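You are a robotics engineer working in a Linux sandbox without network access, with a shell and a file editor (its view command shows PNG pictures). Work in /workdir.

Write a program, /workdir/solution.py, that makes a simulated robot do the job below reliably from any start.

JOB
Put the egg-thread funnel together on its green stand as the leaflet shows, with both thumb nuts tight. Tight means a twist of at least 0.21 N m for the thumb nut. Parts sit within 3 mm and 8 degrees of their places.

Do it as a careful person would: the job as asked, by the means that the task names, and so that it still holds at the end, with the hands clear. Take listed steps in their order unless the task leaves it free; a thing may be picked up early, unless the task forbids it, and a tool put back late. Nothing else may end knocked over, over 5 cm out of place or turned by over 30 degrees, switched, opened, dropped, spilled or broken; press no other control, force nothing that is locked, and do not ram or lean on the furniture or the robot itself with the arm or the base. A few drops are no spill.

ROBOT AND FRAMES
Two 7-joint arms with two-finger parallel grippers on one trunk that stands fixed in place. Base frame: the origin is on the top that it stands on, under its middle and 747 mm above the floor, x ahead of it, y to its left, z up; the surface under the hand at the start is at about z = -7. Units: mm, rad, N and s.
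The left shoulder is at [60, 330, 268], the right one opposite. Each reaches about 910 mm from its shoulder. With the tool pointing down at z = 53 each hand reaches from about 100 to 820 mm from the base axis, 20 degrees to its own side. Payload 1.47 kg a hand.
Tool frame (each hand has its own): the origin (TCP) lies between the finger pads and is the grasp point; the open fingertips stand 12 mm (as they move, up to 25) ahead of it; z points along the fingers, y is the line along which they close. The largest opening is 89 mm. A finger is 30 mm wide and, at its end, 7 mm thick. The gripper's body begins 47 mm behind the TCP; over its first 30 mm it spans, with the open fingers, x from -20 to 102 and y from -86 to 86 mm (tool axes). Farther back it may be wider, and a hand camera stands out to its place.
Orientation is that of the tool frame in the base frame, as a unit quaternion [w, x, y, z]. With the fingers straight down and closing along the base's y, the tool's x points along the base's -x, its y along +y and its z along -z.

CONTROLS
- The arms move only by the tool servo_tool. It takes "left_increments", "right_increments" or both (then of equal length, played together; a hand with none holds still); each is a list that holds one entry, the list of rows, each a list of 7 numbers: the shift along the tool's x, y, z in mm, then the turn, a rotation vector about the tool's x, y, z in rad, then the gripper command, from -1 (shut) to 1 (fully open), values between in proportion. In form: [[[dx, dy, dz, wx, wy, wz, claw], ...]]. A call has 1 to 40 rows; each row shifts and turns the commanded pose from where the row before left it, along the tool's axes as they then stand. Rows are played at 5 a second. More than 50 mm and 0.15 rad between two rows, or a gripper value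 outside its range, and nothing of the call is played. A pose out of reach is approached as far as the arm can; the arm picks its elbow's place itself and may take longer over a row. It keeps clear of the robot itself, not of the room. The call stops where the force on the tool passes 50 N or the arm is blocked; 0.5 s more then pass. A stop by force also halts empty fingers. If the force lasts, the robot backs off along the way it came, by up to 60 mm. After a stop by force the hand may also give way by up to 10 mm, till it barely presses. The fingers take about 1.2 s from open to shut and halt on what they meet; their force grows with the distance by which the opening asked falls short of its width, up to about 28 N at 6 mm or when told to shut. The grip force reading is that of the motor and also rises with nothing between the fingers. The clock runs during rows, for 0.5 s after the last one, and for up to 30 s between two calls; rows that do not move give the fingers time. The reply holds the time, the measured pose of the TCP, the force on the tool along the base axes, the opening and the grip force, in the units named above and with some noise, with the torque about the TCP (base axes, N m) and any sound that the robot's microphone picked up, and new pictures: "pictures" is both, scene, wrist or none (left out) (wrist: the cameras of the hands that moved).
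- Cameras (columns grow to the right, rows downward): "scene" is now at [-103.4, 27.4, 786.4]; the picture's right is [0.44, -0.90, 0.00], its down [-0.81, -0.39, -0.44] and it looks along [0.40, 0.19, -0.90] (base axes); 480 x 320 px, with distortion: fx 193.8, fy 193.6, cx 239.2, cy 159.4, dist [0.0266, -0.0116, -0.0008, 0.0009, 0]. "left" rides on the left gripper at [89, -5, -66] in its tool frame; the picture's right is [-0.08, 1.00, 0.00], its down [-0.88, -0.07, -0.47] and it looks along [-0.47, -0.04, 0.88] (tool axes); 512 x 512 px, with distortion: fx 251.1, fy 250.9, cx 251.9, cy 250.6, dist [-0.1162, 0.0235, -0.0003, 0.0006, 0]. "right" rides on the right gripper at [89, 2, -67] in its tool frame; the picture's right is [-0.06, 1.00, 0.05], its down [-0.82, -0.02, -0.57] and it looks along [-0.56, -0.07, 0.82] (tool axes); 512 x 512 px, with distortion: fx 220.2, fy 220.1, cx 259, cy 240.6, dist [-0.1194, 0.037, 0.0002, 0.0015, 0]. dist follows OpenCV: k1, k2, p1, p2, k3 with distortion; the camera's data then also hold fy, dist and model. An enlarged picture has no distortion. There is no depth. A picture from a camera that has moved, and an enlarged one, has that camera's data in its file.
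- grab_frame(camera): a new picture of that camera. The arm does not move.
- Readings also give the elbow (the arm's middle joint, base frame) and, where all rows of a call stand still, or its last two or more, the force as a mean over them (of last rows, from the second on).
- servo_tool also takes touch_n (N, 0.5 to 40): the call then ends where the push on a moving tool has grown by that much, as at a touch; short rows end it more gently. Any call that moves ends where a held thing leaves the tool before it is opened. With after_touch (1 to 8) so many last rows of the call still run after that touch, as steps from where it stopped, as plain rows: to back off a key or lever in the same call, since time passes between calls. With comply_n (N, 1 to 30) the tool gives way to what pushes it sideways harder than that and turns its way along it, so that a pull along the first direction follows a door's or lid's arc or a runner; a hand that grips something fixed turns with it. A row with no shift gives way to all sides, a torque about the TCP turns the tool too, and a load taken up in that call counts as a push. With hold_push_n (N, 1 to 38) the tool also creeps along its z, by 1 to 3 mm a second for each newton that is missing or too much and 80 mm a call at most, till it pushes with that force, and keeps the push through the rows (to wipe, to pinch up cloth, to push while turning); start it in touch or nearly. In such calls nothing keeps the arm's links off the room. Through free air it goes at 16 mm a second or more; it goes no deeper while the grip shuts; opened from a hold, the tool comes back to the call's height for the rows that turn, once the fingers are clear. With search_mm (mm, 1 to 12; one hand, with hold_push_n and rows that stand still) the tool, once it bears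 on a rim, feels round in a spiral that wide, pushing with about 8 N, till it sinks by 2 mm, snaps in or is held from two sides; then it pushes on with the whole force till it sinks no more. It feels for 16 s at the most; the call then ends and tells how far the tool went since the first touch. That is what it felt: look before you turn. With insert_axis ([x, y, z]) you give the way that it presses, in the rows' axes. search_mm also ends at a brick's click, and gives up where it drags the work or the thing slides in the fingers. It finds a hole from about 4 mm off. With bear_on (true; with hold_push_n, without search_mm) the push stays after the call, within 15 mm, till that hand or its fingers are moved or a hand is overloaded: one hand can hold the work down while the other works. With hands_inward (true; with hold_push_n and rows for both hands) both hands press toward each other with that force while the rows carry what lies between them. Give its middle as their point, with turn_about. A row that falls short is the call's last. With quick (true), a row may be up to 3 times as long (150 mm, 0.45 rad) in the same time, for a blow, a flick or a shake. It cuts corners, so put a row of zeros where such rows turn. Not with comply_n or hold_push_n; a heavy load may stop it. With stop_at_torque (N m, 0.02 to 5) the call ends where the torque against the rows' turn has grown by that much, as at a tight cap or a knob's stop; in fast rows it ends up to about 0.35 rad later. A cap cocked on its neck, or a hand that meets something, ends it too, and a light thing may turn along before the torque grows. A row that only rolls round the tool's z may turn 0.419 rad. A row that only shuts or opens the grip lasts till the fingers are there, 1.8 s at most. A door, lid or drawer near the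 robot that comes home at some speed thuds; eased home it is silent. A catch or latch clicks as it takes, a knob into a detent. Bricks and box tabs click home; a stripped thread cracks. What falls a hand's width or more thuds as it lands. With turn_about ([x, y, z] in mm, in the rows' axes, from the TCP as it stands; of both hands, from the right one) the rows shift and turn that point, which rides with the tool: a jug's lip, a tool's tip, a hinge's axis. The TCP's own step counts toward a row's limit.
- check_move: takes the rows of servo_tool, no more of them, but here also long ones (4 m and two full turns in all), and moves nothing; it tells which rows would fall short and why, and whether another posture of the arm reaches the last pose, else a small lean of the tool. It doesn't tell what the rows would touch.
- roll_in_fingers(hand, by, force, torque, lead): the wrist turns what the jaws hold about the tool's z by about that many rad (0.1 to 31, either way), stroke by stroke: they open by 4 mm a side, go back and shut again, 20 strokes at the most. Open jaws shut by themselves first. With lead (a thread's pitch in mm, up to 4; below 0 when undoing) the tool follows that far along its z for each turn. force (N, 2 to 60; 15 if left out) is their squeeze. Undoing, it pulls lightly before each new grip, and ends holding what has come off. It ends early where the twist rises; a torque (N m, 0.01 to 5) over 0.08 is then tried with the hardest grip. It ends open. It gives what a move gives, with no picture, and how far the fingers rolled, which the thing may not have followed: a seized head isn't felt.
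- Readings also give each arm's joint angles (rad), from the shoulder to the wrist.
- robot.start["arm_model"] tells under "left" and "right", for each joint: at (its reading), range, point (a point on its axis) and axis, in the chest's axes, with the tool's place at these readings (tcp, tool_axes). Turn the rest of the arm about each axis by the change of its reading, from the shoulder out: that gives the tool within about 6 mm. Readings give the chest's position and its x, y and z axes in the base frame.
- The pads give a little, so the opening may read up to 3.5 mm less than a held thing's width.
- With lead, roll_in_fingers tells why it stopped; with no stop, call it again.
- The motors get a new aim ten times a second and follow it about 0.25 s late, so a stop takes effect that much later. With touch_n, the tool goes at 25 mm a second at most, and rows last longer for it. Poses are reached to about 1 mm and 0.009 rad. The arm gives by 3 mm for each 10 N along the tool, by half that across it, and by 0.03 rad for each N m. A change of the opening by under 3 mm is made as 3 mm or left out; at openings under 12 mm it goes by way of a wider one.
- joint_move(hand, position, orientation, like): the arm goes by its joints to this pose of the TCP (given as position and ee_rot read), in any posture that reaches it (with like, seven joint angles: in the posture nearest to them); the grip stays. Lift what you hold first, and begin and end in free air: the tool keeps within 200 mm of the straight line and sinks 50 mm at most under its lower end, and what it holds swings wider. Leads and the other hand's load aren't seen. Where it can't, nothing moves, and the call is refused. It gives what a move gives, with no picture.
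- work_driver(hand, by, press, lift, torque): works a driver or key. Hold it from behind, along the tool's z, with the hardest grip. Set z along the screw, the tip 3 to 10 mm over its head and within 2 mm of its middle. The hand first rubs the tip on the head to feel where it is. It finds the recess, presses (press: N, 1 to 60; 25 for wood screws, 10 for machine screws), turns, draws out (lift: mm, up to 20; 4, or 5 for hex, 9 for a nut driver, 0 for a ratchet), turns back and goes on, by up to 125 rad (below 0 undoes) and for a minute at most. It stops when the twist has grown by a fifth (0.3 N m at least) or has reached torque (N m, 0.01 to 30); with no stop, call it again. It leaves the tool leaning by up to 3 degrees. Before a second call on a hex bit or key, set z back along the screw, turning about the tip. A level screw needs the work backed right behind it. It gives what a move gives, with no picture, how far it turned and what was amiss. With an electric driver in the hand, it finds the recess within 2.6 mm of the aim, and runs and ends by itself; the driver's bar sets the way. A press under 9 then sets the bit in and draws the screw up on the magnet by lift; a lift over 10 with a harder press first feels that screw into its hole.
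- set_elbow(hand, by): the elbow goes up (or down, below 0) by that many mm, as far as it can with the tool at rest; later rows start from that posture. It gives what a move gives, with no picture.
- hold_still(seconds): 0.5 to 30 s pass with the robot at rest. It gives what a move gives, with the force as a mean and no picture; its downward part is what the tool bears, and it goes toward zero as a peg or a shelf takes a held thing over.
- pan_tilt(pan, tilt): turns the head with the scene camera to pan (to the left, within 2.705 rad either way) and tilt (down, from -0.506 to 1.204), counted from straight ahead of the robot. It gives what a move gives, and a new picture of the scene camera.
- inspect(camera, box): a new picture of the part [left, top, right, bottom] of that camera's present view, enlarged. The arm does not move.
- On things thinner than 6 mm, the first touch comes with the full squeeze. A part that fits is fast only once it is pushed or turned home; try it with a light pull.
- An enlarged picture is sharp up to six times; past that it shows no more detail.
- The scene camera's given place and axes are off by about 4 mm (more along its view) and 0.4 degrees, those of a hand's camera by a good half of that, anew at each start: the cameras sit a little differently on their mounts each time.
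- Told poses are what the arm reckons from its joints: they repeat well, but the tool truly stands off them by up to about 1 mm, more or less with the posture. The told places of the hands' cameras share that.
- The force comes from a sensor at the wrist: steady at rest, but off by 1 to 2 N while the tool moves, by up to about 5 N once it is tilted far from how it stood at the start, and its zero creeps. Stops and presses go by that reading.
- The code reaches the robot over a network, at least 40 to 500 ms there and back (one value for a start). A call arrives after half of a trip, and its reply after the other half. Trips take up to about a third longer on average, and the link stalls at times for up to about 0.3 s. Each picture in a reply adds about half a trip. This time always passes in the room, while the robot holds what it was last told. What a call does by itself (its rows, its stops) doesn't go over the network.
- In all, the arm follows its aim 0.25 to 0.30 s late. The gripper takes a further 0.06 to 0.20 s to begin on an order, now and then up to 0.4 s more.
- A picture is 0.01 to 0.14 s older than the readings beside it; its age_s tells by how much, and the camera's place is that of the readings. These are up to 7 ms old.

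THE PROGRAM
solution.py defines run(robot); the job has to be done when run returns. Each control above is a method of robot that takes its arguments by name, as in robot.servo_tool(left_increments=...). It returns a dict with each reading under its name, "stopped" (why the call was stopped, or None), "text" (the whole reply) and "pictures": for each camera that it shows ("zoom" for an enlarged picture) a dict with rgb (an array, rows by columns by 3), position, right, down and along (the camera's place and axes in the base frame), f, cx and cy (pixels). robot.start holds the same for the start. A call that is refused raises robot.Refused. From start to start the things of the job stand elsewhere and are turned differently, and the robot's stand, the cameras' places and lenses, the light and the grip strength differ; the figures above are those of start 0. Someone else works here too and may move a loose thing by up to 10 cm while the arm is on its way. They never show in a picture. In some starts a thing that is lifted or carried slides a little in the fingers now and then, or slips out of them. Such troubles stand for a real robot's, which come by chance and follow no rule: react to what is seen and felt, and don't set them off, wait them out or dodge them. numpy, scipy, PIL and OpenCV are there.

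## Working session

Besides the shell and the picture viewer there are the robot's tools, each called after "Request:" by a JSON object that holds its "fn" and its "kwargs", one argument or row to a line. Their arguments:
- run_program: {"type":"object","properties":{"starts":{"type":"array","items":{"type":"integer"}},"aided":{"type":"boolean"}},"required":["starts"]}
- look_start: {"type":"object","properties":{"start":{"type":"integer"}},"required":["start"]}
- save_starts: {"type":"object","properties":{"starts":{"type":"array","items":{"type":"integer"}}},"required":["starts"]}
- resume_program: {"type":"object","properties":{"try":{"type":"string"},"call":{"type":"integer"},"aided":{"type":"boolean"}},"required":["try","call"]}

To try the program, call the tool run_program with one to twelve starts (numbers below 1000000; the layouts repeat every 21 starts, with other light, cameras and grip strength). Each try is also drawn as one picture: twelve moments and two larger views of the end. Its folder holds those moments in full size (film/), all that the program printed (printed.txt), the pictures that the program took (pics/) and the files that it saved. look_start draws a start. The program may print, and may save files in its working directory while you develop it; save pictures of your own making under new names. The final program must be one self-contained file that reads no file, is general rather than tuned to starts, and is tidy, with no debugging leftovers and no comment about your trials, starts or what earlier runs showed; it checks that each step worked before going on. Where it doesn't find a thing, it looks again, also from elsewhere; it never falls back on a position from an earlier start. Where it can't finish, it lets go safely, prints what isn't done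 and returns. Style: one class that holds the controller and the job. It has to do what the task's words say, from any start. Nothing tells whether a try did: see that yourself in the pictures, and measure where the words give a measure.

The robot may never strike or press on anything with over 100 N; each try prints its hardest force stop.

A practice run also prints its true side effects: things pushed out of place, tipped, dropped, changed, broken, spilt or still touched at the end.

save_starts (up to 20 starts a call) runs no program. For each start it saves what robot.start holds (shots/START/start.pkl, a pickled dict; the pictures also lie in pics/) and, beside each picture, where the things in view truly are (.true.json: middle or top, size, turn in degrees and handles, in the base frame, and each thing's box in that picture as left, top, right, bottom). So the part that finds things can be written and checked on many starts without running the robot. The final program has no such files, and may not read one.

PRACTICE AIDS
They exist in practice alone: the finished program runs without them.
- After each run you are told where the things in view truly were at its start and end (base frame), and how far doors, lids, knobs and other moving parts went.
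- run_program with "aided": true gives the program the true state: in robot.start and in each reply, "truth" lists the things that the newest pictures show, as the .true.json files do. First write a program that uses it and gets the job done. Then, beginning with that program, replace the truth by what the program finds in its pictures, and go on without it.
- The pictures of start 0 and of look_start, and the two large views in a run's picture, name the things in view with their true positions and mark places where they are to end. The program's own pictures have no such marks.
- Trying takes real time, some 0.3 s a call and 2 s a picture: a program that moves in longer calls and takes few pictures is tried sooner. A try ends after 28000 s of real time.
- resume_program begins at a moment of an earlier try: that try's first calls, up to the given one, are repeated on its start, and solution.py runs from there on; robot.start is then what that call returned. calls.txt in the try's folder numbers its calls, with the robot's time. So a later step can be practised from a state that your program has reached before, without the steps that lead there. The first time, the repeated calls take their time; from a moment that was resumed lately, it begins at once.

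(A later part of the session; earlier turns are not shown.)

```bash
cd /workdir; wc -l src/*.py; cat src/a_geometry.py src/b_arm.py
```

```text
  170 src/a_geometry.py
  150 src/b_arm.py
    4 src/build.py
  110 src/c_things.py
  135 src/d_sight.py
  129 src/e_fit.py
  232 src/f_motion.py
   56 src/g_find.py
  132 src/h_plan.py
 1118 total
"""Puts the egg-thread funnel together on its stand.

Every thing is a solid model that is found in the hand cameras' pictures by its colours and then
fitted to their edges. The same models keep the arms clear and show which grips will do.
Lengths are in mm, angles in rad, and a pose is a 4 x 4 matrix.
"""
import heapq
from collections import namedtuple
from contextlib import suppress
from itertools import islice
from types import SimpleNamespace

import cv2
import numpy as np
from scipy import ndimage
from scipy.spatial.transform import Rotation

HANDS = ("left", "right")
UP = np.array([0.0, 0.0, 1.0])


# Vectors and poses

def norm(v):
    return np.sqrt(dot(v, v))


def dot(a, b):
    return np.einsum("...i,...i", a, b)


def unit(v):
    return v / np.maximum(norm(v), 1e-9)[..., None]


def cross(a, b):
    return a[..., [1, 2, 0]] * b[..., [2, 0, 1]] - a[..., [2, 0, 1]] * b[..., [1, 2, 0]]


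def shift(x=0.0, y=0.0, z=0.0):
    """Poses that shift by these amounts, which may be arrays."""
    offset = np.stack(np.broadcast_arrays(x, y, z), -1)
    poses = np.tile(np.eye(4), offset.shape[:-1] + (1, 1))
    poses[..., :3, 3] = offset
    return poses


def turn(x=0.0, y=0.0, z=0.0):
    """Poses that turn by this rotation vector, whose parts may be arrays."""
    vector = np.stack(np.broadcast_arrays(x, y, z), -1)
    poses = np.tile(np.eye(4), vector.shape[:-1] + (1, 1))
    poses[..., :3, :3] = Rotation.from_rotvec(vector.reshape(-1, 3)).as_matrix().reshape(vector.shape + (3,))
    return poses


def inverse(pose):
    return np.linalg.inv(pose)


def turn_vector(pose):
    return Rotation.from_matrix(pose[..., :3, :3]).as_rotvec()


def placed(pose, points):
    return points @ np.swapaxes(pose[..., :3, :3], -1, -2) + pose[..., None, :3, 3]


def local(pose, points):
    return (points - pose[:3, 3]) @ pose[:3, :3]


def grid(*axes):
    """All combinations of these values, one flat array for each."""
    return [values.ravel() for values in np.meshgrid(*axes, indexing="ij")]


# Solids: a shape is a list of bands, upright prisms with round corners that may flare or be holes

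Band = namedtuple("Band", "length width corner z0 z1 x y flare hole drawn", defaults=(0, 0, 0, False, "01s"))


def disc(diameter, z0, z1, **more):
    return Band(diameter, diameter, diameter / 2, z0, z1, **more)


def band_distance(band, points):
    z = points[..., 2]
    flare = band.flare * np.clip((z - band.z0) / (band.z1 - band.z0), 0, 1) if band.flare else 0
    dx = np.abs(points[..., 0] - band.x) - band.length / 2 + band.corner
    dy = np.abs(points[..., 1] - band.y) - band.width / 2 + band.corner
    side = box_distance(dx, dy) - band.corner - flare
    return box_distance(side, np.maximum(band.z0 - z, z - band.z1))


def box_distance(a, b):
    return np.sqrt(np.maximum(a, 0) ** 2 + np.maximum(b, 0) ** 2) + np.minimum(np.maximum(a, b), 0)


def distance(shape, points, holes=False):
    """Signed distances of points from a shape, whose holes count as filled unless asked for."""
    gap = np.min([band_distance(band, points) for band in shape if not band.hole], axis=0)
    for band in shape:
        if holes and band.hole:
            gap = np.maximum(gap, -band_distance(band._replace(z0=band.z0 - 1, z1=band.z1 + 1), points))
    return gap


def bounds(shape):
    middle = np.array([(band.x, band.y, (band.z0 + band.z1) / 2) for band in shape])
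    half = np.array([(band.length, band.width, band.z1 - band.z0) for band in shape]) / 2
    half[:, :2] += [[max(band.flare, 0)] for band in shape]
    return (middle - half).min(0), (middle + half).max(0)


def rim(band, step):
    """Points round the foot of a band, and their outward normals."""
    straight = np.array([band.length, band.width]) / 2 - band.corner
    count = max(int(np.ceil(np.pi / 2 * band.corner / step)), 0 if straight.any() else 4)
    points, normals = [], []
    for k, side in enumerate(np.array([(1, 0), (0, 1), (-1, 0), (0, -1)])):
        along = np.array([-side[1], side[0]])
        half = abs(straight @ along)
        n = int(np.ceil(2 * half / step))
        run = ((2 * np.arange(n) + 1) / max(n, 1) - 1) * half
        angle = (k + (np.arange(count) + 0.5) / max(count, 1)) * np.pi / 2
        points += [side * straight + run[:, None] * along, np.tile((side + along) * straight, (count, 1))]
        normals += [np.tile(side, (n, 1)), np.c_[np.cos(angle), np.sin(angle)]]
    normals = np.pad(np.vstack(normals), ((0, 0), (0, 1)))
    points = np.pad(np.vstack(points), ((0, 0), (0, 1))) + [band.x, band.y, band.z0]
    return points + band.corner * normals, normals


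def skin(shape, step):
    """Points on the upper and lower rims of a shape's solid bands."""
    points = []
    for band in shape:
        if not band.hole:
            foot, normals = rim(band, step)
            points += [foot, foot + band.flare * normals + (band.z1 - band.z0) * UP]
    return np.vstack(points)


def clearance(balls, solids, horizon=60.0):
    """For each set of balls (sets, balls, xyz and radius) its least distance from the (shape, pose) pairs."""
    centres, radii = balls[..., :3].reshape(-1, 3), balls[..., 3].ravel()
    gaps = np.full(len(radii), horizon)
    low, high = centres.min(0) - radii.max() - horizon, centres.max(0) + radii.max() + horizon
    for shape, pose in solids:
        first, last = bounds(shape)
        middle = placed(pose, (first + last) / 2)[0]
        half = np.abs(pose[:3, :3]) @ (last - first) / 2
        if np.all(middle + half > low) and np.all(middle - half < high):
            reach = np.abs(centres - middle) - half
            near = np.flatnonzero(np.maximum(np.maximum(reach[:, 0], reach[:, 1]), reach[:, 2]) - radii < horizon)
            gaps[near] = np.minimum(gaps[near], distance(shape, local(pose, centres[near])) - radii[near])
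    return gaps.reshape(balls.shape[:-1]).min(-1)


def ball_clearance(balls, others):
    """For each set of balls its least distance from the other balls (one set for all, or one each)."""
    a, b = balls[..., :3], others[..., :3]
    squares = dot(a, a)[..., None] + dot(b, b)[..., None, :] - 2 * a @ np.swapaxes(b, -1, -2)
    return (np.sqrt(np.maximum(squares, 0)) - balls[..., 3:] - others[..., None, :, 3]).min((-1, -2))


def carried(poses, balls):
    centres = placed(poses, balls[:, :3])
    return np.concatenate([centres, np.broadcast_to(balls[:, 3:], centres.shape[:-1] + (1,))], -1)


# The arms

Chain = namedtuple("Chain", "shoulder first zero limits upper fore hand side bends")
JOINT_WEIGHTS = np.array([1, 1, 0.8, 0.8, 0.5, 0.6, 0.3])
EASY_BENDS = np.array([(-0.85, 2.15), (-0.5, 2.0), (-0.1, 1.65), (-0.7, 2.55), (-0.2, 2.2)])


def other_hand(hand):
    return HANDS[hand == "left"]


def twist(before, axis, after):
    return np.arctan2(dot(cross(axis, before), after), dot(before, after))


def spin(v, axis, angle):
    return np.cos(angle)[..., None] * v + np.sin(angle)[..., None] * cross(axis, v)


def make_chain(model, chest):
    """An arm's lengths and joint zeros, and how it bends for each distance from shoulder to wrist."""
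    points, axes = np.array(model["point"]) + chest, unit(np.array(model["axis"]))
    tool = np.array(model["tool_axes"])
    row = np.vstack([(1, 0, 0), axes, tool[0]])

    def link(along, across, offset):
        return np.array([axes[along], cross(axes[along], axes[across])]) @ offset

    chain = Chain(points[0], axes[0], np.array(model["at"]) - twist(row[:-2], row[1:-1], row[2:]),
                  np.array(model["range"]), link(2, 3, points[3] - points[0]), link(4, 3, points[4] - points[3]),
                  link(6, 5, np.array(model["tcp"]) + chest - points[4]), np.sign(axes[6] @ tool[2]), None)
    joints = np.zeros((200, 7))
    joints[:, 3] = np.linspace(chain.limits[3, 1], 0.42, 200)
    a, _, wrist, _ = forward(chain, joints)
    out = unit(wrist - chain.shoulder)
    aside = cross(a[4], out)
    return chain._replace(bends=[norm(wrist - chain.shoulder)] + [dot(a[i], v) for i in (3, 5) for v in (out, aside)])


def forward(chain, joints):
    """Joint axes (1 to 7), elbows, wrists and tool poses of these postures."""
    angles = np.atleast_2d(joints) - chain.zero
    a = [np.tile(axis, (len(angles), 1)) for axis in ((1.0, 0.0, 0.0), chain.first)]
    for i in range(7):
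        a.append(spin(a[i], a[i + 1], angles[:, i]))
    elbow = chain.shoulder + chain.upper[0] * a[3] + chain.upper[1] * cross(a[3], a[4])
    wrist = elbow + chain.fore[0] * a[5] + chain.fore[1] * cross(a[5], a[4])
    tool = shift(*(wrist + chain.hand[0] * a[7] + chain.hand[1] * cross(a[7], a[6])).T)
    tool[:, :3, :3] = np.stack([a[8], chain.side * cross(a[7], a[8]), chain.side * a[7]], -1)
    return a, elbow, wrist, tool


def postures(chain, tool):
    """Postures that reach a tool pose, spread over the last joint's range and round the elbow's circle."""
    a7, a8 = chain.side * tool[:3, 2], tool[:3, 0]

    def wrists(last):
        a6 = spin(a8, a7, chain.zero[6] - last)
        reach = tool[:3, 3] - chain.hand[0] * a7 - chain.hand[1] * cross(a7, a6) - chain.shoulder
        out = unit(reach)
        aside = a6 - dot(a6, out)[:, None] * out
        bend = [np.interp(norm(reach), chain.bends[0], part, np.nan, np.nan)[:, None] for part in chain.bends[1:]]
        return a6, out, unit(aside), bend, bend[2][:, 0] * dot(out, a6), bend[3][:, 0] * norm(aside)

    last, swivel = np.linspace(*chain.limits[6], 72), np.linspace(0.05, np.pi - 0.05, 21)
    steady, swaying = wrists(last)[4:]
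    misfit = steady[:, None] + swaying[:, None] * np.cos(swivel)
    i, j = np.nonzero(misfit[:-1] * misfit[1:] < 0)
    roots = last[i] + (last[1] - last[0]) * misfit[i, j] / (misfit[i, j] - misfit[i + 1, j])
    direct = np.abs(steady) < np.abs(swaying)
    last, swivel = np.r_[roots, last[direct]], np.r_[swivel[j], np.arccos(-steady[direct] / swaying[direct])]
    a6, out, aside, bend, _, _ = wrists(np.tile(last, 2))
    aside = spin(aside, out, np.r_[swivel, -swivel])
    a3, a5 = bend[0] * out + bend[1] * aside, bend[2] * out + bend[3] * aside
    a2 = unit(cross(chain.first, a3))
    row = np.concatenate([np.stack(np.broadcast_arrays((1, 0, 0), chain.first, way * a2, a3, cross(out, aside), a5, a6,
                                                       a7, a8), 1) for way in (1, -1)])
    middle = chain.limits.mean(1)
    joints = (twist(row[:, :-2], row[:, 1:-1], row[:, 2:]) + chain.zero - middle + np.pi) % (2 * np.pi) - np.pi + middle
    return joints[np.all((joints > chain.limits[:, 0]) & (joints < chain.limits[:, 1]), 1)]


def strain(chain, joints):
    """How far postures are from the easy ones, which have the elbow up and room in every joint."""
    room = np.minimum(joints - chain.limits[:, 0], chain.limits[:, 1] - joints)
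    return joints[:, 2] ** 2 + 0.25 * joints[:, 4] ** 2 + 20 * np.sum(np.maximum(0.25 - room, 0) ** 2, 1)


def unlike(chain, joints, like):
    """How much postures differ from another one, by the elbow's place and the wrist's joints."""
    moved = norm(forward(chain, joints)[1] - forward(chain, like)[1])
    return moved / 250 + norm((np.atleast_2d(joints) - like) * [0.15, 0.15, 0.15, 0, 0.5, 0.5, 0.5])


def nearest(chain, tool, like):
    """The posture for a tool pose that the arm would come to from a like one, or None."""
    joints = postures(chain, tool)
    cost = unlike(chain, joints, like)
    return joints[cost.argmin()] if np.any(cost < 1.2) else None


def easy_postures(sweep, lean, bend, tilt=0.0, roll=0.0):
    """Postures with the arm in an upright plane and the tool tilted in it from straight down."""
    return np.stack(np.broadcast_arrays(sweep, lean, 0, bend, 0, np.pi - lean - bend + tilt, roll), -1)


def arm_balls(chain, joints):
    """Balls round the column and upper arm, balls round the forearm and wrist, and the tool poses."""
    a, elbow, wrist, tool = forward(chain, joints)
    a2, upper, a4, fore, a6, ahead = (chain.side * axis for axis in a[2:8])
    shoulder, flange = chain.shoulder + 0 * elbow, tool[:, :3, 3] - 150 * ahead
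    inner = [(shoulder - drop * UP, 50) for drop in range(0, 280, 35)]
    inner += [(shoulder + 45 * a2, 52), (shoulder + 85 * a2, 50), (shoulder + 85 * a2 + 60 * upper, 48),
              (shoulder + 50 * a2 + 120 * upper, 48), (shoulder + 180 * upper, 48), (shoulder + 235 * upper, 48),
              (elbow, 50), (elbow - 70 * a4, 48), (elbow + 70 * a4, 48)]
    outer = [(wrist - 270 * fore, 70), (wrist - 200 * fore, 50), (wrist - 140 * fore, 46), (wrist - 80 * fore, 52),
             (wrist + 40 * a6, 42), (wrist - 40 * a6, 42), (wrist, 42),
             (flange - 97 * ahead, 44), (flange - 50 * ahead, 42), (flange - 5 * ahead, 40)]
    inner, outer = (np.stack([np.c_[centre, np.full(len(centre), radius)] for centre, radius in balls], 1)
                    for balls in (inner, outer))
    return inner, outer, tool


def fingertip(opening):
    """How far the fingertips stand ahead of the TCP."""
    return np.sqrt(55 ** 2 - (opening / 2 - 9) ** 2) - 29.9


def finger_balls(opening):
    """Small balls that fill both fingers, with points on their sharp edges, in the tool's frame."""
    rows = [grid(np.linspace(-11.5, 11.5, 5), 3.5, np.linspace(3.5, 38, 7), 3.5),
            grid(np.linspace(-11.5, 11.5, 5), 8.5, np.linspace(17.5, 38, 4), 3.5),
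            grid(np.linspace(-15, 15, 7), (0, 7), 0, 0), grid((-15, 15), (0, 7), (5, 10, 15), 0),
            grid((-8, 8), 11, 46, 8), grid((-6, 6), 19, 54, 8), grid((-6, 6), 26, 62, 9)]
    x, y, back, radius = np.concatenate(rows, 1)
    return np.vstack([np.c_[x, side * (opening / 2 + y), fingertip(opening) - back, radius] for side in (1, -1)])


def palm_balls(opening):
    """Balls round the gripper's knuckles and body, and last its camera, in the tool's frame."""
    knuckle = 48 + 0.3 * opening
    return np.array([(0, y, -58, 14) for y in (-knuckle, knuckle)] + [(0, y, -68, 22) for y in (-34, -12, 12, 34)]
                    + [(0, -26, -95, 32), (0, 26, -95, 32), (0, 0, -130, 44), (-36, 0, -92, 22),
                       (50, 0, -115, 20), (75, 0, -95, 18), (94, 0, -73, 20)], float)


def hand_balls(opening):
    return np.vstack([finger_balls(opening), palm_balls(opening)])
```

```bash
cd /workdir; cat src/c_things.py
```

```text
# The things: each has its origin in the middle of its underside and its length along x

Kind = namedtuple("Kind", "name shape colour grain rests grip", defaults=(None,))
Grip = namedtuple("Grip", "width height depths yaws shifts pitches corners squeezed",
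                  defaults=(2, (0, -10, 10, -25, 25), (0, 0.14, 0.3, 0.45, 0.6, -0.14, -0.3), (0,), 0))
Step = namedtuple("Step", "kind host seat entry drop")
Move = namedtuple("Move", "hand hold pose opening way joints cost")
HOVER, CLEAR = 81, 30
STUDS, SPOUT_HOLES = (-106, 106), (-46, -23, 0, 23, 46)
PINS = (55, 31), (55, -31), (-55, 31), (-55, -31), (79, 0), (-79, 0)


def strip(thickness):
    return [Band(244, 56, 15, 0, thickness)] + [disc(9, 0, thickness, x=x, hole=True) for x in STUDS]


def post(x):
    return [disc(32, 15, 18.5, x=x), disc(20, 18.5, 94, x=x), disc(20, 94, 95, x=x, flare=-1, drawn=""),
            disc(8, 95, 116.8, x=x, drawn="s"), disc(8, 116.8, 118, x=x, flare=-1.2, drawn="1")]


def pin(x, y):
    return [disc(6, 15, 19, x=x, y=y, drawn="s"), disc(6, 19, 23, x=x, y=y, flare=-1.6, drawn="1")]


FLAT = shift()
TABLE = Kind("table", [Band(820, 1290, 0, -30, 0)], "table", 30, [FLAT])
LEAFLET = Kind("leaflet", [Band(420, 297, 0, -1, 0, drawn="1")]
               + [Band(420, 260 - depth, 0, -depth, -1, y=25 - depth / 2, drawn="") for depth in (45, 90, 135, 180)],
               "pale", 24, [shift(z=132.5) @ turn(x=1.103)])
STAND = Kind("stand", [Band(270, 110, 5, 4.5, 8.5), Band(266, 106, 4, 0, 15, drawn="")]
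             + [band for x in STUDS for band in post(x)] + [band for place in PINS for band in pin(*place)],
             "green", 12, [FLAT])
RACK = Kind("spout rack", [Band(192, 52, 2, 0, 36)], "wood", 12, [FLAT, shift(z=26) @ turn(x=np.pi / 2)])
REST = Kind("plate rest", [Band(162, 140, 0, 0, 4, drawn="1")] + [Band(12, 140, 0, 4, 18, x=x, drawn="1") for x in (-75, 75)],
            "wood", 12, [FLAT])
PAN = Kind("drip pan", [Band(150, 54, 5, 0, 26), Band(145, 49, 0, 2.5, 26, hole=True, drawn="1")],
           "pale", 9, [FLAT], Grip(54, 17, (8, 2)))
PLATE = Kind("spout plate", strip(8) + [disc(9.4, 0, 8, x=x, hole=True) for x in SPOUT_HOLES],
             "pale", 9, [FLAT, shift(z=18)], Grip(56, 4, (8, 2.4)))
GASKET = Kind("gasket", strip(4) + [Band(120, 40, 0, 0, 4, hole=True)],
              "red", 9, [FLAT, shift(z=18)], Grip(56, 2, (5, 0.6), squeezed=51))
FUNNEL = Kind("funnel", strip(2) + [Band(125, 45, 3, 2, 60), Band(120, 40, 0, 0, 60, hole=True)],
              "copper", 9, [FLAT], Grip(45, 46, (11, 0)))
SIEVE = Kind("sieve", [Band(117, 37, 3, 0, 25, drawn="0"), Band(130, 50, 5, 25, 36),
                       Band(114, 34, 0, 2, 36, hole=True, drawn="1")], "pale", 9, [FLAT], Grip(50, 30.5, (7, 3)))
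LID = Kind("lid", [Band(112, 32, 2, 0, 7, drawn=""), Band(130, 50, 5, 7, 10), disc(20, 10, 29, drawn="s"),
                   disc(20, 29, 32, flare=-3)], "copper", 9, [FLAT], Grip(20, 22, (7, 3), 12, (0,), corners=(0, -7, 7)))
NUT = Kind("thumb nut", [disc(18, 0, 7, drawn="0s"), disc(29, 7, 18.5), disc(29, 18.5, 20, flare=-1.5, drawn="")],
           "black", 6, [FLAT], Grip(30, 14, (3,), 16, (0,), np.arange(-2, 5) * 0.2, (0, -7, 7)))
SPOUT = Kind("spout", [disc(3.2, 0, 21, flare=2.8, drawn="0s"), disc(8.8, 21, 30, drawn="s"), disc(16, 30, 41),
                       disc(11, 32, 41, hole=True, drawn="1")],
             "brass", 4.5, [shift(-20, 0, 1.7) @ turn(y=1.385), shift(-4, 0, 5.5) @ turn(y=0.17)],
             Grip(16, 35.5, (3.7,), 8, (0,), np.arange(-13, 14) * 0.135, (0, -6, 6, -10.4, 10.4)))
INVENTORY = [LEAFLET, STAND, GASKET, FUNNEL, PLATE, RACK, REST, PAN, SIEVE, LID] + 2 * [NUT] + 5 * [SPOUT]

# The leaflet's steps: a part's seat on its host, how far above it the part enters, and from how high it may slide home
STEPS = ([Step(PAN, STAND, shift(z=15), 8, 2), Step(PLATE, STAND, shift(z=95), 23, 3)]
         + [Step(SPOUT, PLATE, shift(x, 0, -22), 30, 19) for x in SPOUT_HOLES]
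         + [Step(GASKET, STAND, shift(z=103), 15, 12), Step(FUNNEL, STAND, shift(z=107), 11, 3)]
         + [Step(NUT, STAND, shift(x, 0, 109), 9, 11) for x in STUDS]
         + [Step(SIEVE, FUNNEL, shift(z=35), 25, 3), Step(LID, SIEVE, shift(z=29), 7, 2.5)])

# The least and the most brightness, warmth and greenness of each colour, counted from the table's
COLOURS = {"table": ((-0.3, -0.05, -0.03), (0.3, 0.05, 0.03)), "green": ((-1.1, -0.2, 0.1), (0.0, 0.25, 0.4)),
           "pale": ((-0.7, 0.22, -0.13), (0.7, 0.52, 0.07)), "black": ((-2.5, 0.05, -0.13), (-0.85, 0.4, 0.02)),
           "wood": ((-0.9, 0.62, -0.12), (0.3, 1.3, 0.12)), "copper": ((-1.7, 0.7, -0.35), (-0.25, 2.2, 0.15)),
           "red": ((-1.0, 0.85, -1.2), (-0.2, 2.4, -0.18)), "brass": ((-1.8, 0.45, 0.0), (-0.1, 1.5, 0.3))}

MAST = [disc(114, -20, 55), disc(80, 55, 95), Band(205, 62, 5, 90, 116, x=-28), Band(80, 44, 20, 116, 900, x=-40)]
MAST_BALLS = np.array([(0, 0, 15, 58), (45, 0, 100, 38), (0, 0, 85, 42), (-60, 0, 100, 40)]
                      + [(-25, 0, z, 28) for z in range(130, 700, 35)], float)
ARM_FOOT = [Band(172, 136, 0, -20, 0, x=-4), disc(126, 0, 12), Band(50, 56, 0, 10, 55, x=-70)]
WALLS = [Band(3000, 1000, 0, -1000, 2000, y=1145), Band(1000, 3000, 0, -1000, 2000, x=930)]
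GROUND = [Band(4000, 4000, 0, -1000, 0)]
TALLEST = 275


def make_thing(kind, pose):
    return SimpleNamespace(kind=kind, pose=pose, support=0.0, seated=False, failed=[])


def middle(thing):
    return placed(thing.pose, np.mean(bounds(thing.kind.shape), 0))[0]


def is_round(kind):
    return kind is NUT or kind is SPOUT


def levelled(kind, pose):
    """A round thing's pose, rolled about its axis till its y is level."""
    if is_round(kind) and pose[2, 2] < 0.999:
        return pose @ turn(z=np.arctan2(-pose[2, 1], -pose[2, 0]))
    return pose


def holds(grip):
    """Tool poses in a part's frame that grip it, and how much speaks against each."""
    x, yaw, pitch, corner, depth = grid(grip.shifts, np.linspace(0, 2 * np.pi, grip.yaws, False), grip.pitches,
                                        grip.corners, grip.depths)
    poses = shift(x, 0, grip.height) @ turn(z=yaw) @ turn(x=np.pi) @ turn(y=pitch)
    return (poses @ shift(corner, 0, depth - fingertip(grip.width)),
            np.abs(x) / 20 + np.abs(corner) / 20 + (depth != grip.depths[0]) + np.abs(pitch))


def as_balls(kind):
    return np.pad(skin(kind.shape, 12), ((0, 0), (0, 1)))
```

```bash
cd /workdir; cat src/d_sight.py src/e_fit.py
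```

```text
# Pictures

def camera_pose(picture):
    pose = shift(*picture["position"])
    pose[:3, :3] = Rotation.from_matrix(np.c_[picture["right"], picture["down"], picture["along"]]).as_matrix()
    return pose


def make_view(camera, picture, robot_balls):
    """A picture in logarithmic colours, with its camera's data and balls round the robot as it stood."""
    rgb = np.asarray(picture["rgb"], np.float32)
    return SimpleNamespace(camera=camera, told=camera_pose(picture), eye=camera_pose(picture), balls=robot_balls,
                           focal=np.array([picture["f"], picture.get("fy", picture["f"])]),
                           middle=np.array([picture["cx"], picture["cy"]]),
                           lens=np.array(picture.get("dist", np.zeros(5)), float), size=np.array(rgb.shape[1::-1]),
                           tone=cv2.GaussianBlur(np.log(rgb + 15), (0, 0), 0.8), hue=None, free=None)


def pixels(view, points):
    """Where points fall in a view; those behind the camera or far to its side fall outside."""
    seen = local(view.eye, points)
    x, y = (seen[..., i] / np.maximum(seen[..., 2], 1e-3) for i in (0, 1))
    k1, k2, p1, p2, _ = view.lens
    square = np.minimum(x * x + y * y, 3.5)
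    gain = 1 + k1 * square + k2 * square ** 2 + 2 * p1 * y + 2 * p2 * x
    return np.stack([x * gain + p2 * square, y * gain + p1 * square], -1) * view.focal + view.middle


def in_picture(view, uv, margin=3):
    return np.all((uv > margin) & (uv < view.size - 1 - margin), -1)


def sample(image, uv):
    uv = np.clip(uv, -9, 999).astype(np.float32)
    return cv2.remap(image, uv[..., 0], uv[..., 1], cv2.INTER_LINEAR, borderMode=cv2.BORDER_REPLICATE)


def behind_balls(eye, points, balls, margin=0.0):
    """Which of the points the balls hide from the eye."""
    centres = balls[:, :3] - eye
    along = unit(points - eye) @ centres.T
    return np.any((along > 0) & (along < norm(points - eye)[:, None])
                  & (dot(centres, centres) - along ** 2 < (balls[:, 3] + margin) ** 2), 1)


def sight_lines(view, step):
    """Directions through the middles of a view's blocks of step x step pixels."""
    v, u = np.meshgrid(*(np.arange((step - 1) / 2, n, step) for n in view.size[::-1]), indexing="ij")
    matrix = np.array([[view.focal[0], 0, view.middle[0]], [0, view.focal[1], view.middle[1]], [0, 0, 1]])
    flat = cv2.undistortPoints(np.stack([u, v], -1).reshape(-1, 1, 2), matrix, view.lens).reshape(u.shape + (2,))
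    return unit(np.dstack([flat, np.ones(u.shape)])) @ view.eye[:3, :3].T


# Finding things by colour

def read_colours(view, table):
    """Gives a view its hues, counted from the table's, and marks the pixels that the robot leaves free."""
    lines, eye = sight_lines(view, 4), view.eye[:3, 3]
    free = ~behind_balls(eye, eye + 3000 * lines.reshape(-1, 3), view.balls, 2).reshape(lines.shape[:2])
    ground = local(table, eye + lines * ((table[2, 3] - eye[2]) / np.minimum(lines[..., 2:], -1e-3)))
    view.hue = view.tone @ np.float32([[1 / 3, 1, -0.5], [1 / 3, 0, 1], [1 / 3, -1, -0.5]])
    top = cv2.resize(view.hue, free.shape[::-1], interpolation=cv2.INTER_AREA)[free & (distance(TABLE.shape, ground) < 1)]
    view.free = cv2.resize(np.float32(free * (len(top) > 200)), view.size, interpolation=cv2.INTER_NEAREST)
    if len(top) > 200:
        usual = np.median(top[top[:, 1] <= np.median(top[:, 1])], 0)
        for _ in range(5):
            usual = np.average(top, 0, np.exp(-np.sum(((top - usual) / (0.4, 0.15, 0.08)) ** 2, 1)) + 1e-9)
        view.hue -= np.float32(usual)


def cover(views, shape, pose):
    """Takes the pixels that a known solid fills out of the search."""
    for view in views:
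        for band in shape:
            uv = pixels(view, placed(pose, skin([band._replace(hole=False)], 20)))
            if in_picture(view, uv, -50).any():
                outline = cv2.convexHull(np.int32(np.clip(uv, -5000, 5000).round()))
                cv2.polylines(cv2.fillConvexPoly(view.free, outline, 0), [outline], True, 0, 2)


def colour_layer(colour, views, points):
    """How much of a colour the views show at a sheet of points, on average."""
    total, weight = np.zeros((2,) + points.shape[:2], np.float32)
    low, high = np.float32(COLOURS[colour])
    for view in views:
        excess = (view.hue - np.clip(view.hue, low, high)) / np.float32([0.25, 0.1, 0.05])
        uv = pixels(view, points)
        share = sample(view.free, uv) * in_picture(view, uv)
        total += share * sample(np.exp(-dot(excess, excess)), uv)
        weight += share
    return (total + 0.02) / (weight + 0.1)


def footprint(shape, rest, grain, count=70):
    """Points on top of a resting shape, close to its outline, and as many just outside it."""
    cell, shape = grain / 3, [band for band in shape if band.drawn]
    corners = placed(rest, skin(shape, grain))
    low, high = corners.min(0) - [2 * grain, 2 * grain, 0], corners.max(0) + [2 * grain, 2 * grain, 0]
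    axes = [np.linspace(a, b, int((b - a) / cell) + 2) for a, b in zip(low, high)]
    points = np.stack(np.meshgrid(*axes, indexing="ij"), -1)
    solid = distance(shape, local(rest, points), holes=True) < cell / 4
    covered, top = solid.any(2), np.max(solid * (points[..., 2] - low[2]), 2) + low[2]
    outline = ndimage.binary_fill_holes(covered)
    nearest = ndimage.distance_transform_edt(~covered, return_indices=True)[1]
    points = np.dstack([points[:, :, 0, :2], top[tuple(nearest)]])
    depth, away = ndimage.distance_transform_edt(outline), ndimage.distance_transform_edt(~outline)
    pick = np.random.default_rng(0).choice
    return pick(points[covered & (depth <= 5)], count), pick(points[(away > 1) & (away <= 5)], count)


def search(kind, rest, views, area, reach, count):
    """The likeliest poses of a resting thing by its colour in all views, within reach along an area's x and y."""
    cell = kind.grain / 3
    points = np.vstack(footprint(kind.shape, rest, kind.grain))
    signs = np.repeat([2, -2], len(points) // 2) / len(points)
    heights = np.round(points[:, 2] / kind.grain) * kind.grain
    radius = norm(points[:, :2]).max()
    pad = int(radius / cell) + 2
    rows, columns = (2 * np.array(reach) / cell).astype(int) + 1
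    corner = area @ shift(-reach[0], -reach[1])
    x, y = np.meshgrid(cell * np.arange(-pad, rows + pad), cell * np.arange(-pad, columns + pad), indexing="ij")
    layers = {z: colour_layer(kind.colour, views, placed(corner, np.dstack([x, y, 0 * x + z]))) for z in set(heights)}
    best, best_yaw = np.full((rows, columns), -1, np.float32), np.zeros((rows, columns))
    for yaw in np.arange(0, 2 * np.pi, kind.grain / radius):
        score = np.zeros((rows, columns), np.float32)
        offsets = np.round(placed(turn(z=yaw), points)[:, :2] / cell).astype(int) + pad
        for (i, j), z, sign in zip(offsets, heights, signs):
            score += np.float32(sign) * layers[z][i:i + rows, j:j + columns]
        best_yaw[score > best] = yaw
        best = np.maximum(best, score)
    peaks = np.argwhere((best == ndimage.maximum_filter(best, 7)) & (best > 0.1))
    peaks = sorted(map(tuple, peaks), key=lambda peak: -best[peak])[:count]
    return [(best[i, j], corner @ shift(cell * i, cell * j) @ turn(z=best_yaw[i, j]) @ rest) for i, j in peaks]


# Fitting things to edges

RESTING, LEVEL, LOOSE = (np.array([6, 6, rise, tilt, tilt, 0.15]) for rise, tilt in ((0.3, 0.002), (3, 0.002), (3, 0.1)))


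def hidden(shape, points, eye):
    """Which of the points a shape hides from the eye."""
    way = eye - points + 1e-9
    ends = (np.array(bounds(shape))[:, None] - points) / way
    first, last = np.maximum(ends.min(0).max(1), 0.7 / norm(way)), np.minimum(ends.max(0).min(1), 1)
    crossed = first < last
    if crossed.any():
        along = first[crossed, None] + (last - first)[crossed, None] * np.linspace(0, 1, 32) ** 1.5
        probes = points[crossed, None] + along[..., None] * way[crossed, None]
        crossed[crossed] = np.any(distance(shape, probes, holes=True) < -0.3, 1)
    return crossed


def edges(shape, eye, step, pixel):
    """Points on those edges of a shape that face the eye, and their tangents."""
    found = []
    for band in shape:
        height, axis = band.z1 - band.z0, eye[:2] - (band.x, band.y)
        foot, normal = rim(band, step)
        rise, tangent = band.flare * normal + height * UP, cross(UP, normal)
        wall_seen = (dot(normal - UP * band.flare / height, eye - foot) > 0) != band.hole
        apart = np.abs(dot(rise, unit(cross(tangent, eye - foot)))) > 3 * pixel
        for end, points, face_seen in (("0", foot, eye[2] < band.z0), ("1", foot + rise, eye[2] > band.z1)):
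            keep = (end in band.drawn) & ((wall_seen != face_seen) | wall_seen & (apart | band.hole))
            found.append((points[keep], tangent[keep]))
        lean = (band.corner + band.flare * (eye[2] - band.z0) / height) / norm(axis)
        if "s" in band.drawn and band.length == 2 * band.corner and not band.hole and abs(lean) < 1:
            share = np.linspace(0, 1, 2 * max(2, int(height / step)) + 1)[1::2, None]
            for angle in np.arctan2(axis[1], axis[0]) + np.array([1, -1]) * np.arccos(lean):
                normal = np.array([np.cos(angle), np.sin(angle), 0])
                rise = band.flare * normal + height * UP
                found.append(((band.x, band.y, band.z0) + band.corner * normal + share * rise, unit(rise) + 0 * share))
    return [np.concatenate(part) for part in zip(*found)]


def visible_edges(view, thing, scene):
    """Points and tangents of the edges of a thing that neither it, the robot nor the (shape, pose) pairs hide."""
    shape, eye = thing.kind.shape, view.eye[:3, 3]
    pixel = norm(eye - middle(thing)) / view.focal[0]
    step = max(np.ptp(bounds(shape), axis=0).max() / 70, 2.5 * pixel)
    points, tangents = edges(shape, local(thing.pose, eye), step, pixel)
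    points, tangents = placed(thing.pose, points), tangents @ thing.pose[:3, :3].T
    keep = in_picture(view, pixels(view, points), 5) & ~behind_balls(eye, points, view.balls, 1)
    for shape, pose in [(shape, thing.pose)] + scene:
        if keep.any():
            keep[keep] = ~hidden(shape, local(pose, points[keep]), local(pose, eye))
    return points[keep], tangents[keep]


def steps_across(view, points, tangents, spread):
    """For each edge point: pixels across its edge per mm, and offsets and strengths of nearby steps in colour."""
    uv = pixels(view, points)
    along = unit(pixels(view, points + 0.1 * tangents) - uv)
    across = along[:, ::-1] * (1, -1)
    slope = np.stack([dot(pixels(view, points + 0.1 * axis) - uv, across) / 0.1 for axis in np.eye(3)], -1)
    width = max(spread * np.median(norm(slope)), 0.9)
    offsets = np.arange(-int(5 * width) - 4, int(5 * width) + 5) / 2
    line = uv[:, None] + offsets[:, None] * across[:, None]
    before, profile, after = (sample(view.tone, line + side * along[:, None]) for side in (-1.2, 0, 1.2))
    profile = (before + profile + after) / 3
    change = norm(profile[:, 2:] - profile[:, :-2])
    a, b, c = change[:, :-2], change[:, 1:-1], change[:, 2:]
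    strength = np.where((b > a) & (b >= c), np.maximum(b - 0.5 * norm(after - before)[:, 2:-2], 0), 0)
    offsets = offsets[2:-2] + 0.25 * (a - c) / np.minimum(a - 2 * b + c, -1e-9)
    best = np.argsort(-strength, 1)[:, :4]
    return slope, np.take_along_axis(offsets, best, 1), np.take_along_axis(strength, best, 1), width


def twists(points, slope, centre, axes):
    """Pixels that edge points move for shifts along and turns about axes through a centre."""
    return np.c_[slope @ axes, cross(points - centre, slope) @ axes]


def fit(things, views, scene, slack, spreads, axes=np.eye(3), mount_slack=1e-6):
    """Moves things, within their slack along and about the axes, till their edges lie on those in the views.

    Each spread is one round's reach in mm. Sets each thing's support, the share of its edges that were
    found, and returns by how much the hand cameras seem to sit off their assumed places.
    """
    count = len(things) + len(HANDS)
    stiffness = np.r_[np.resize(slack, 6 * len(things)), np.resize(mount_slack, 12)] ** -2.0
    total, errors = np.zeros(6 * count), {hand: shift() for hand in HANDS}
    for spread in spreads:
        terms = []
        for i, thing in enumerate(things):
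            others = scene + [(other.kind.shape, other.pose) for other in things if other is not thing]
            for view in views:
                points, tangents = visible_edges(view, thing, others) if in_sight(view, thing) else ((), ())
                if len(points) > 3:
                    slope, *steps = steps_across(view, points, tangents, spread)
                    columns = np.r_[6 * i + np.arange(6), 6 * (len(things) + HANDS.index(view.camera)) + np.arange(6)]
                    terms.append((i, columns, *steps, np.c_[twists(points, slope, middle(thing), axes),
                                                            -twists(points, slope, view.eye[:3, 3], view.eye[:3, :3])]))
        change = np.zeros(6 * count)
        for _ in range(4):
            matrix, pull, found = np.diag(stiffness), -stiffness * (total + change), np.zeros((2, len(things)))
            for i, columns, offsets, strengths, width, moves in terms:
                misses = offsets - (moves @ change[columns])[:, None]
                weights = strengths ** 2 / (strengths ** 2 + 0.05 ** 2) * np.exp(-0.5 * (misses / width) ** 2)
                best = np.arange(len(misses)), np.argmax(weights * np.sqrt(strengths), 1)
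                weighted = moves.T * weights[best] * 0.3 / (width ** 2 + 1)
                matrix[np.ix_(columns, columns)] += weighted @ moves
                pull[columns] += weighted @ misses[best]
                found[:, i] += weights[best].sum(), len(misses)
            change += np.linalg.solve(matrix, pull)
        total += change
        for thing, step, support in zip(things, change.reshape(-1, 6), found[0] / (found[1] + 5)):
            centre = middle(thing)
            thing.pose = shift(*centre + axes @ step[:3]) @ turn(*axes @ step[3:]) @ shift(*-centre) @ thing.pose
            thing.support = support
        for hand, step in zip(HANDS, change.reshape(-1, 6)[len(things):]):
            errors[hand] = errors[hand] @ shift(*step[:3]) @ turn(*step[3:])
            for view in views:
                view.eye = view.eye @ shift(*step[:3]) @ turn(*step[3:]) if view.camera == hand else view.eye
    return errors


def in_sight(view, thing):
    """Whether a view may show a thing, and not from too flat an angle."""
    size, way = norm(np.ptp(bounds(thing.kind.shape), axis=0)) / 2, view.eye[:3, 3] - middle(thing)
    near = in_picture(view, pixels(view, middle(thing)), -size * view.focal[0] / norm(way))
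    return near and (norm(way) < 350 or unit(way)[2] > 0.6)
```

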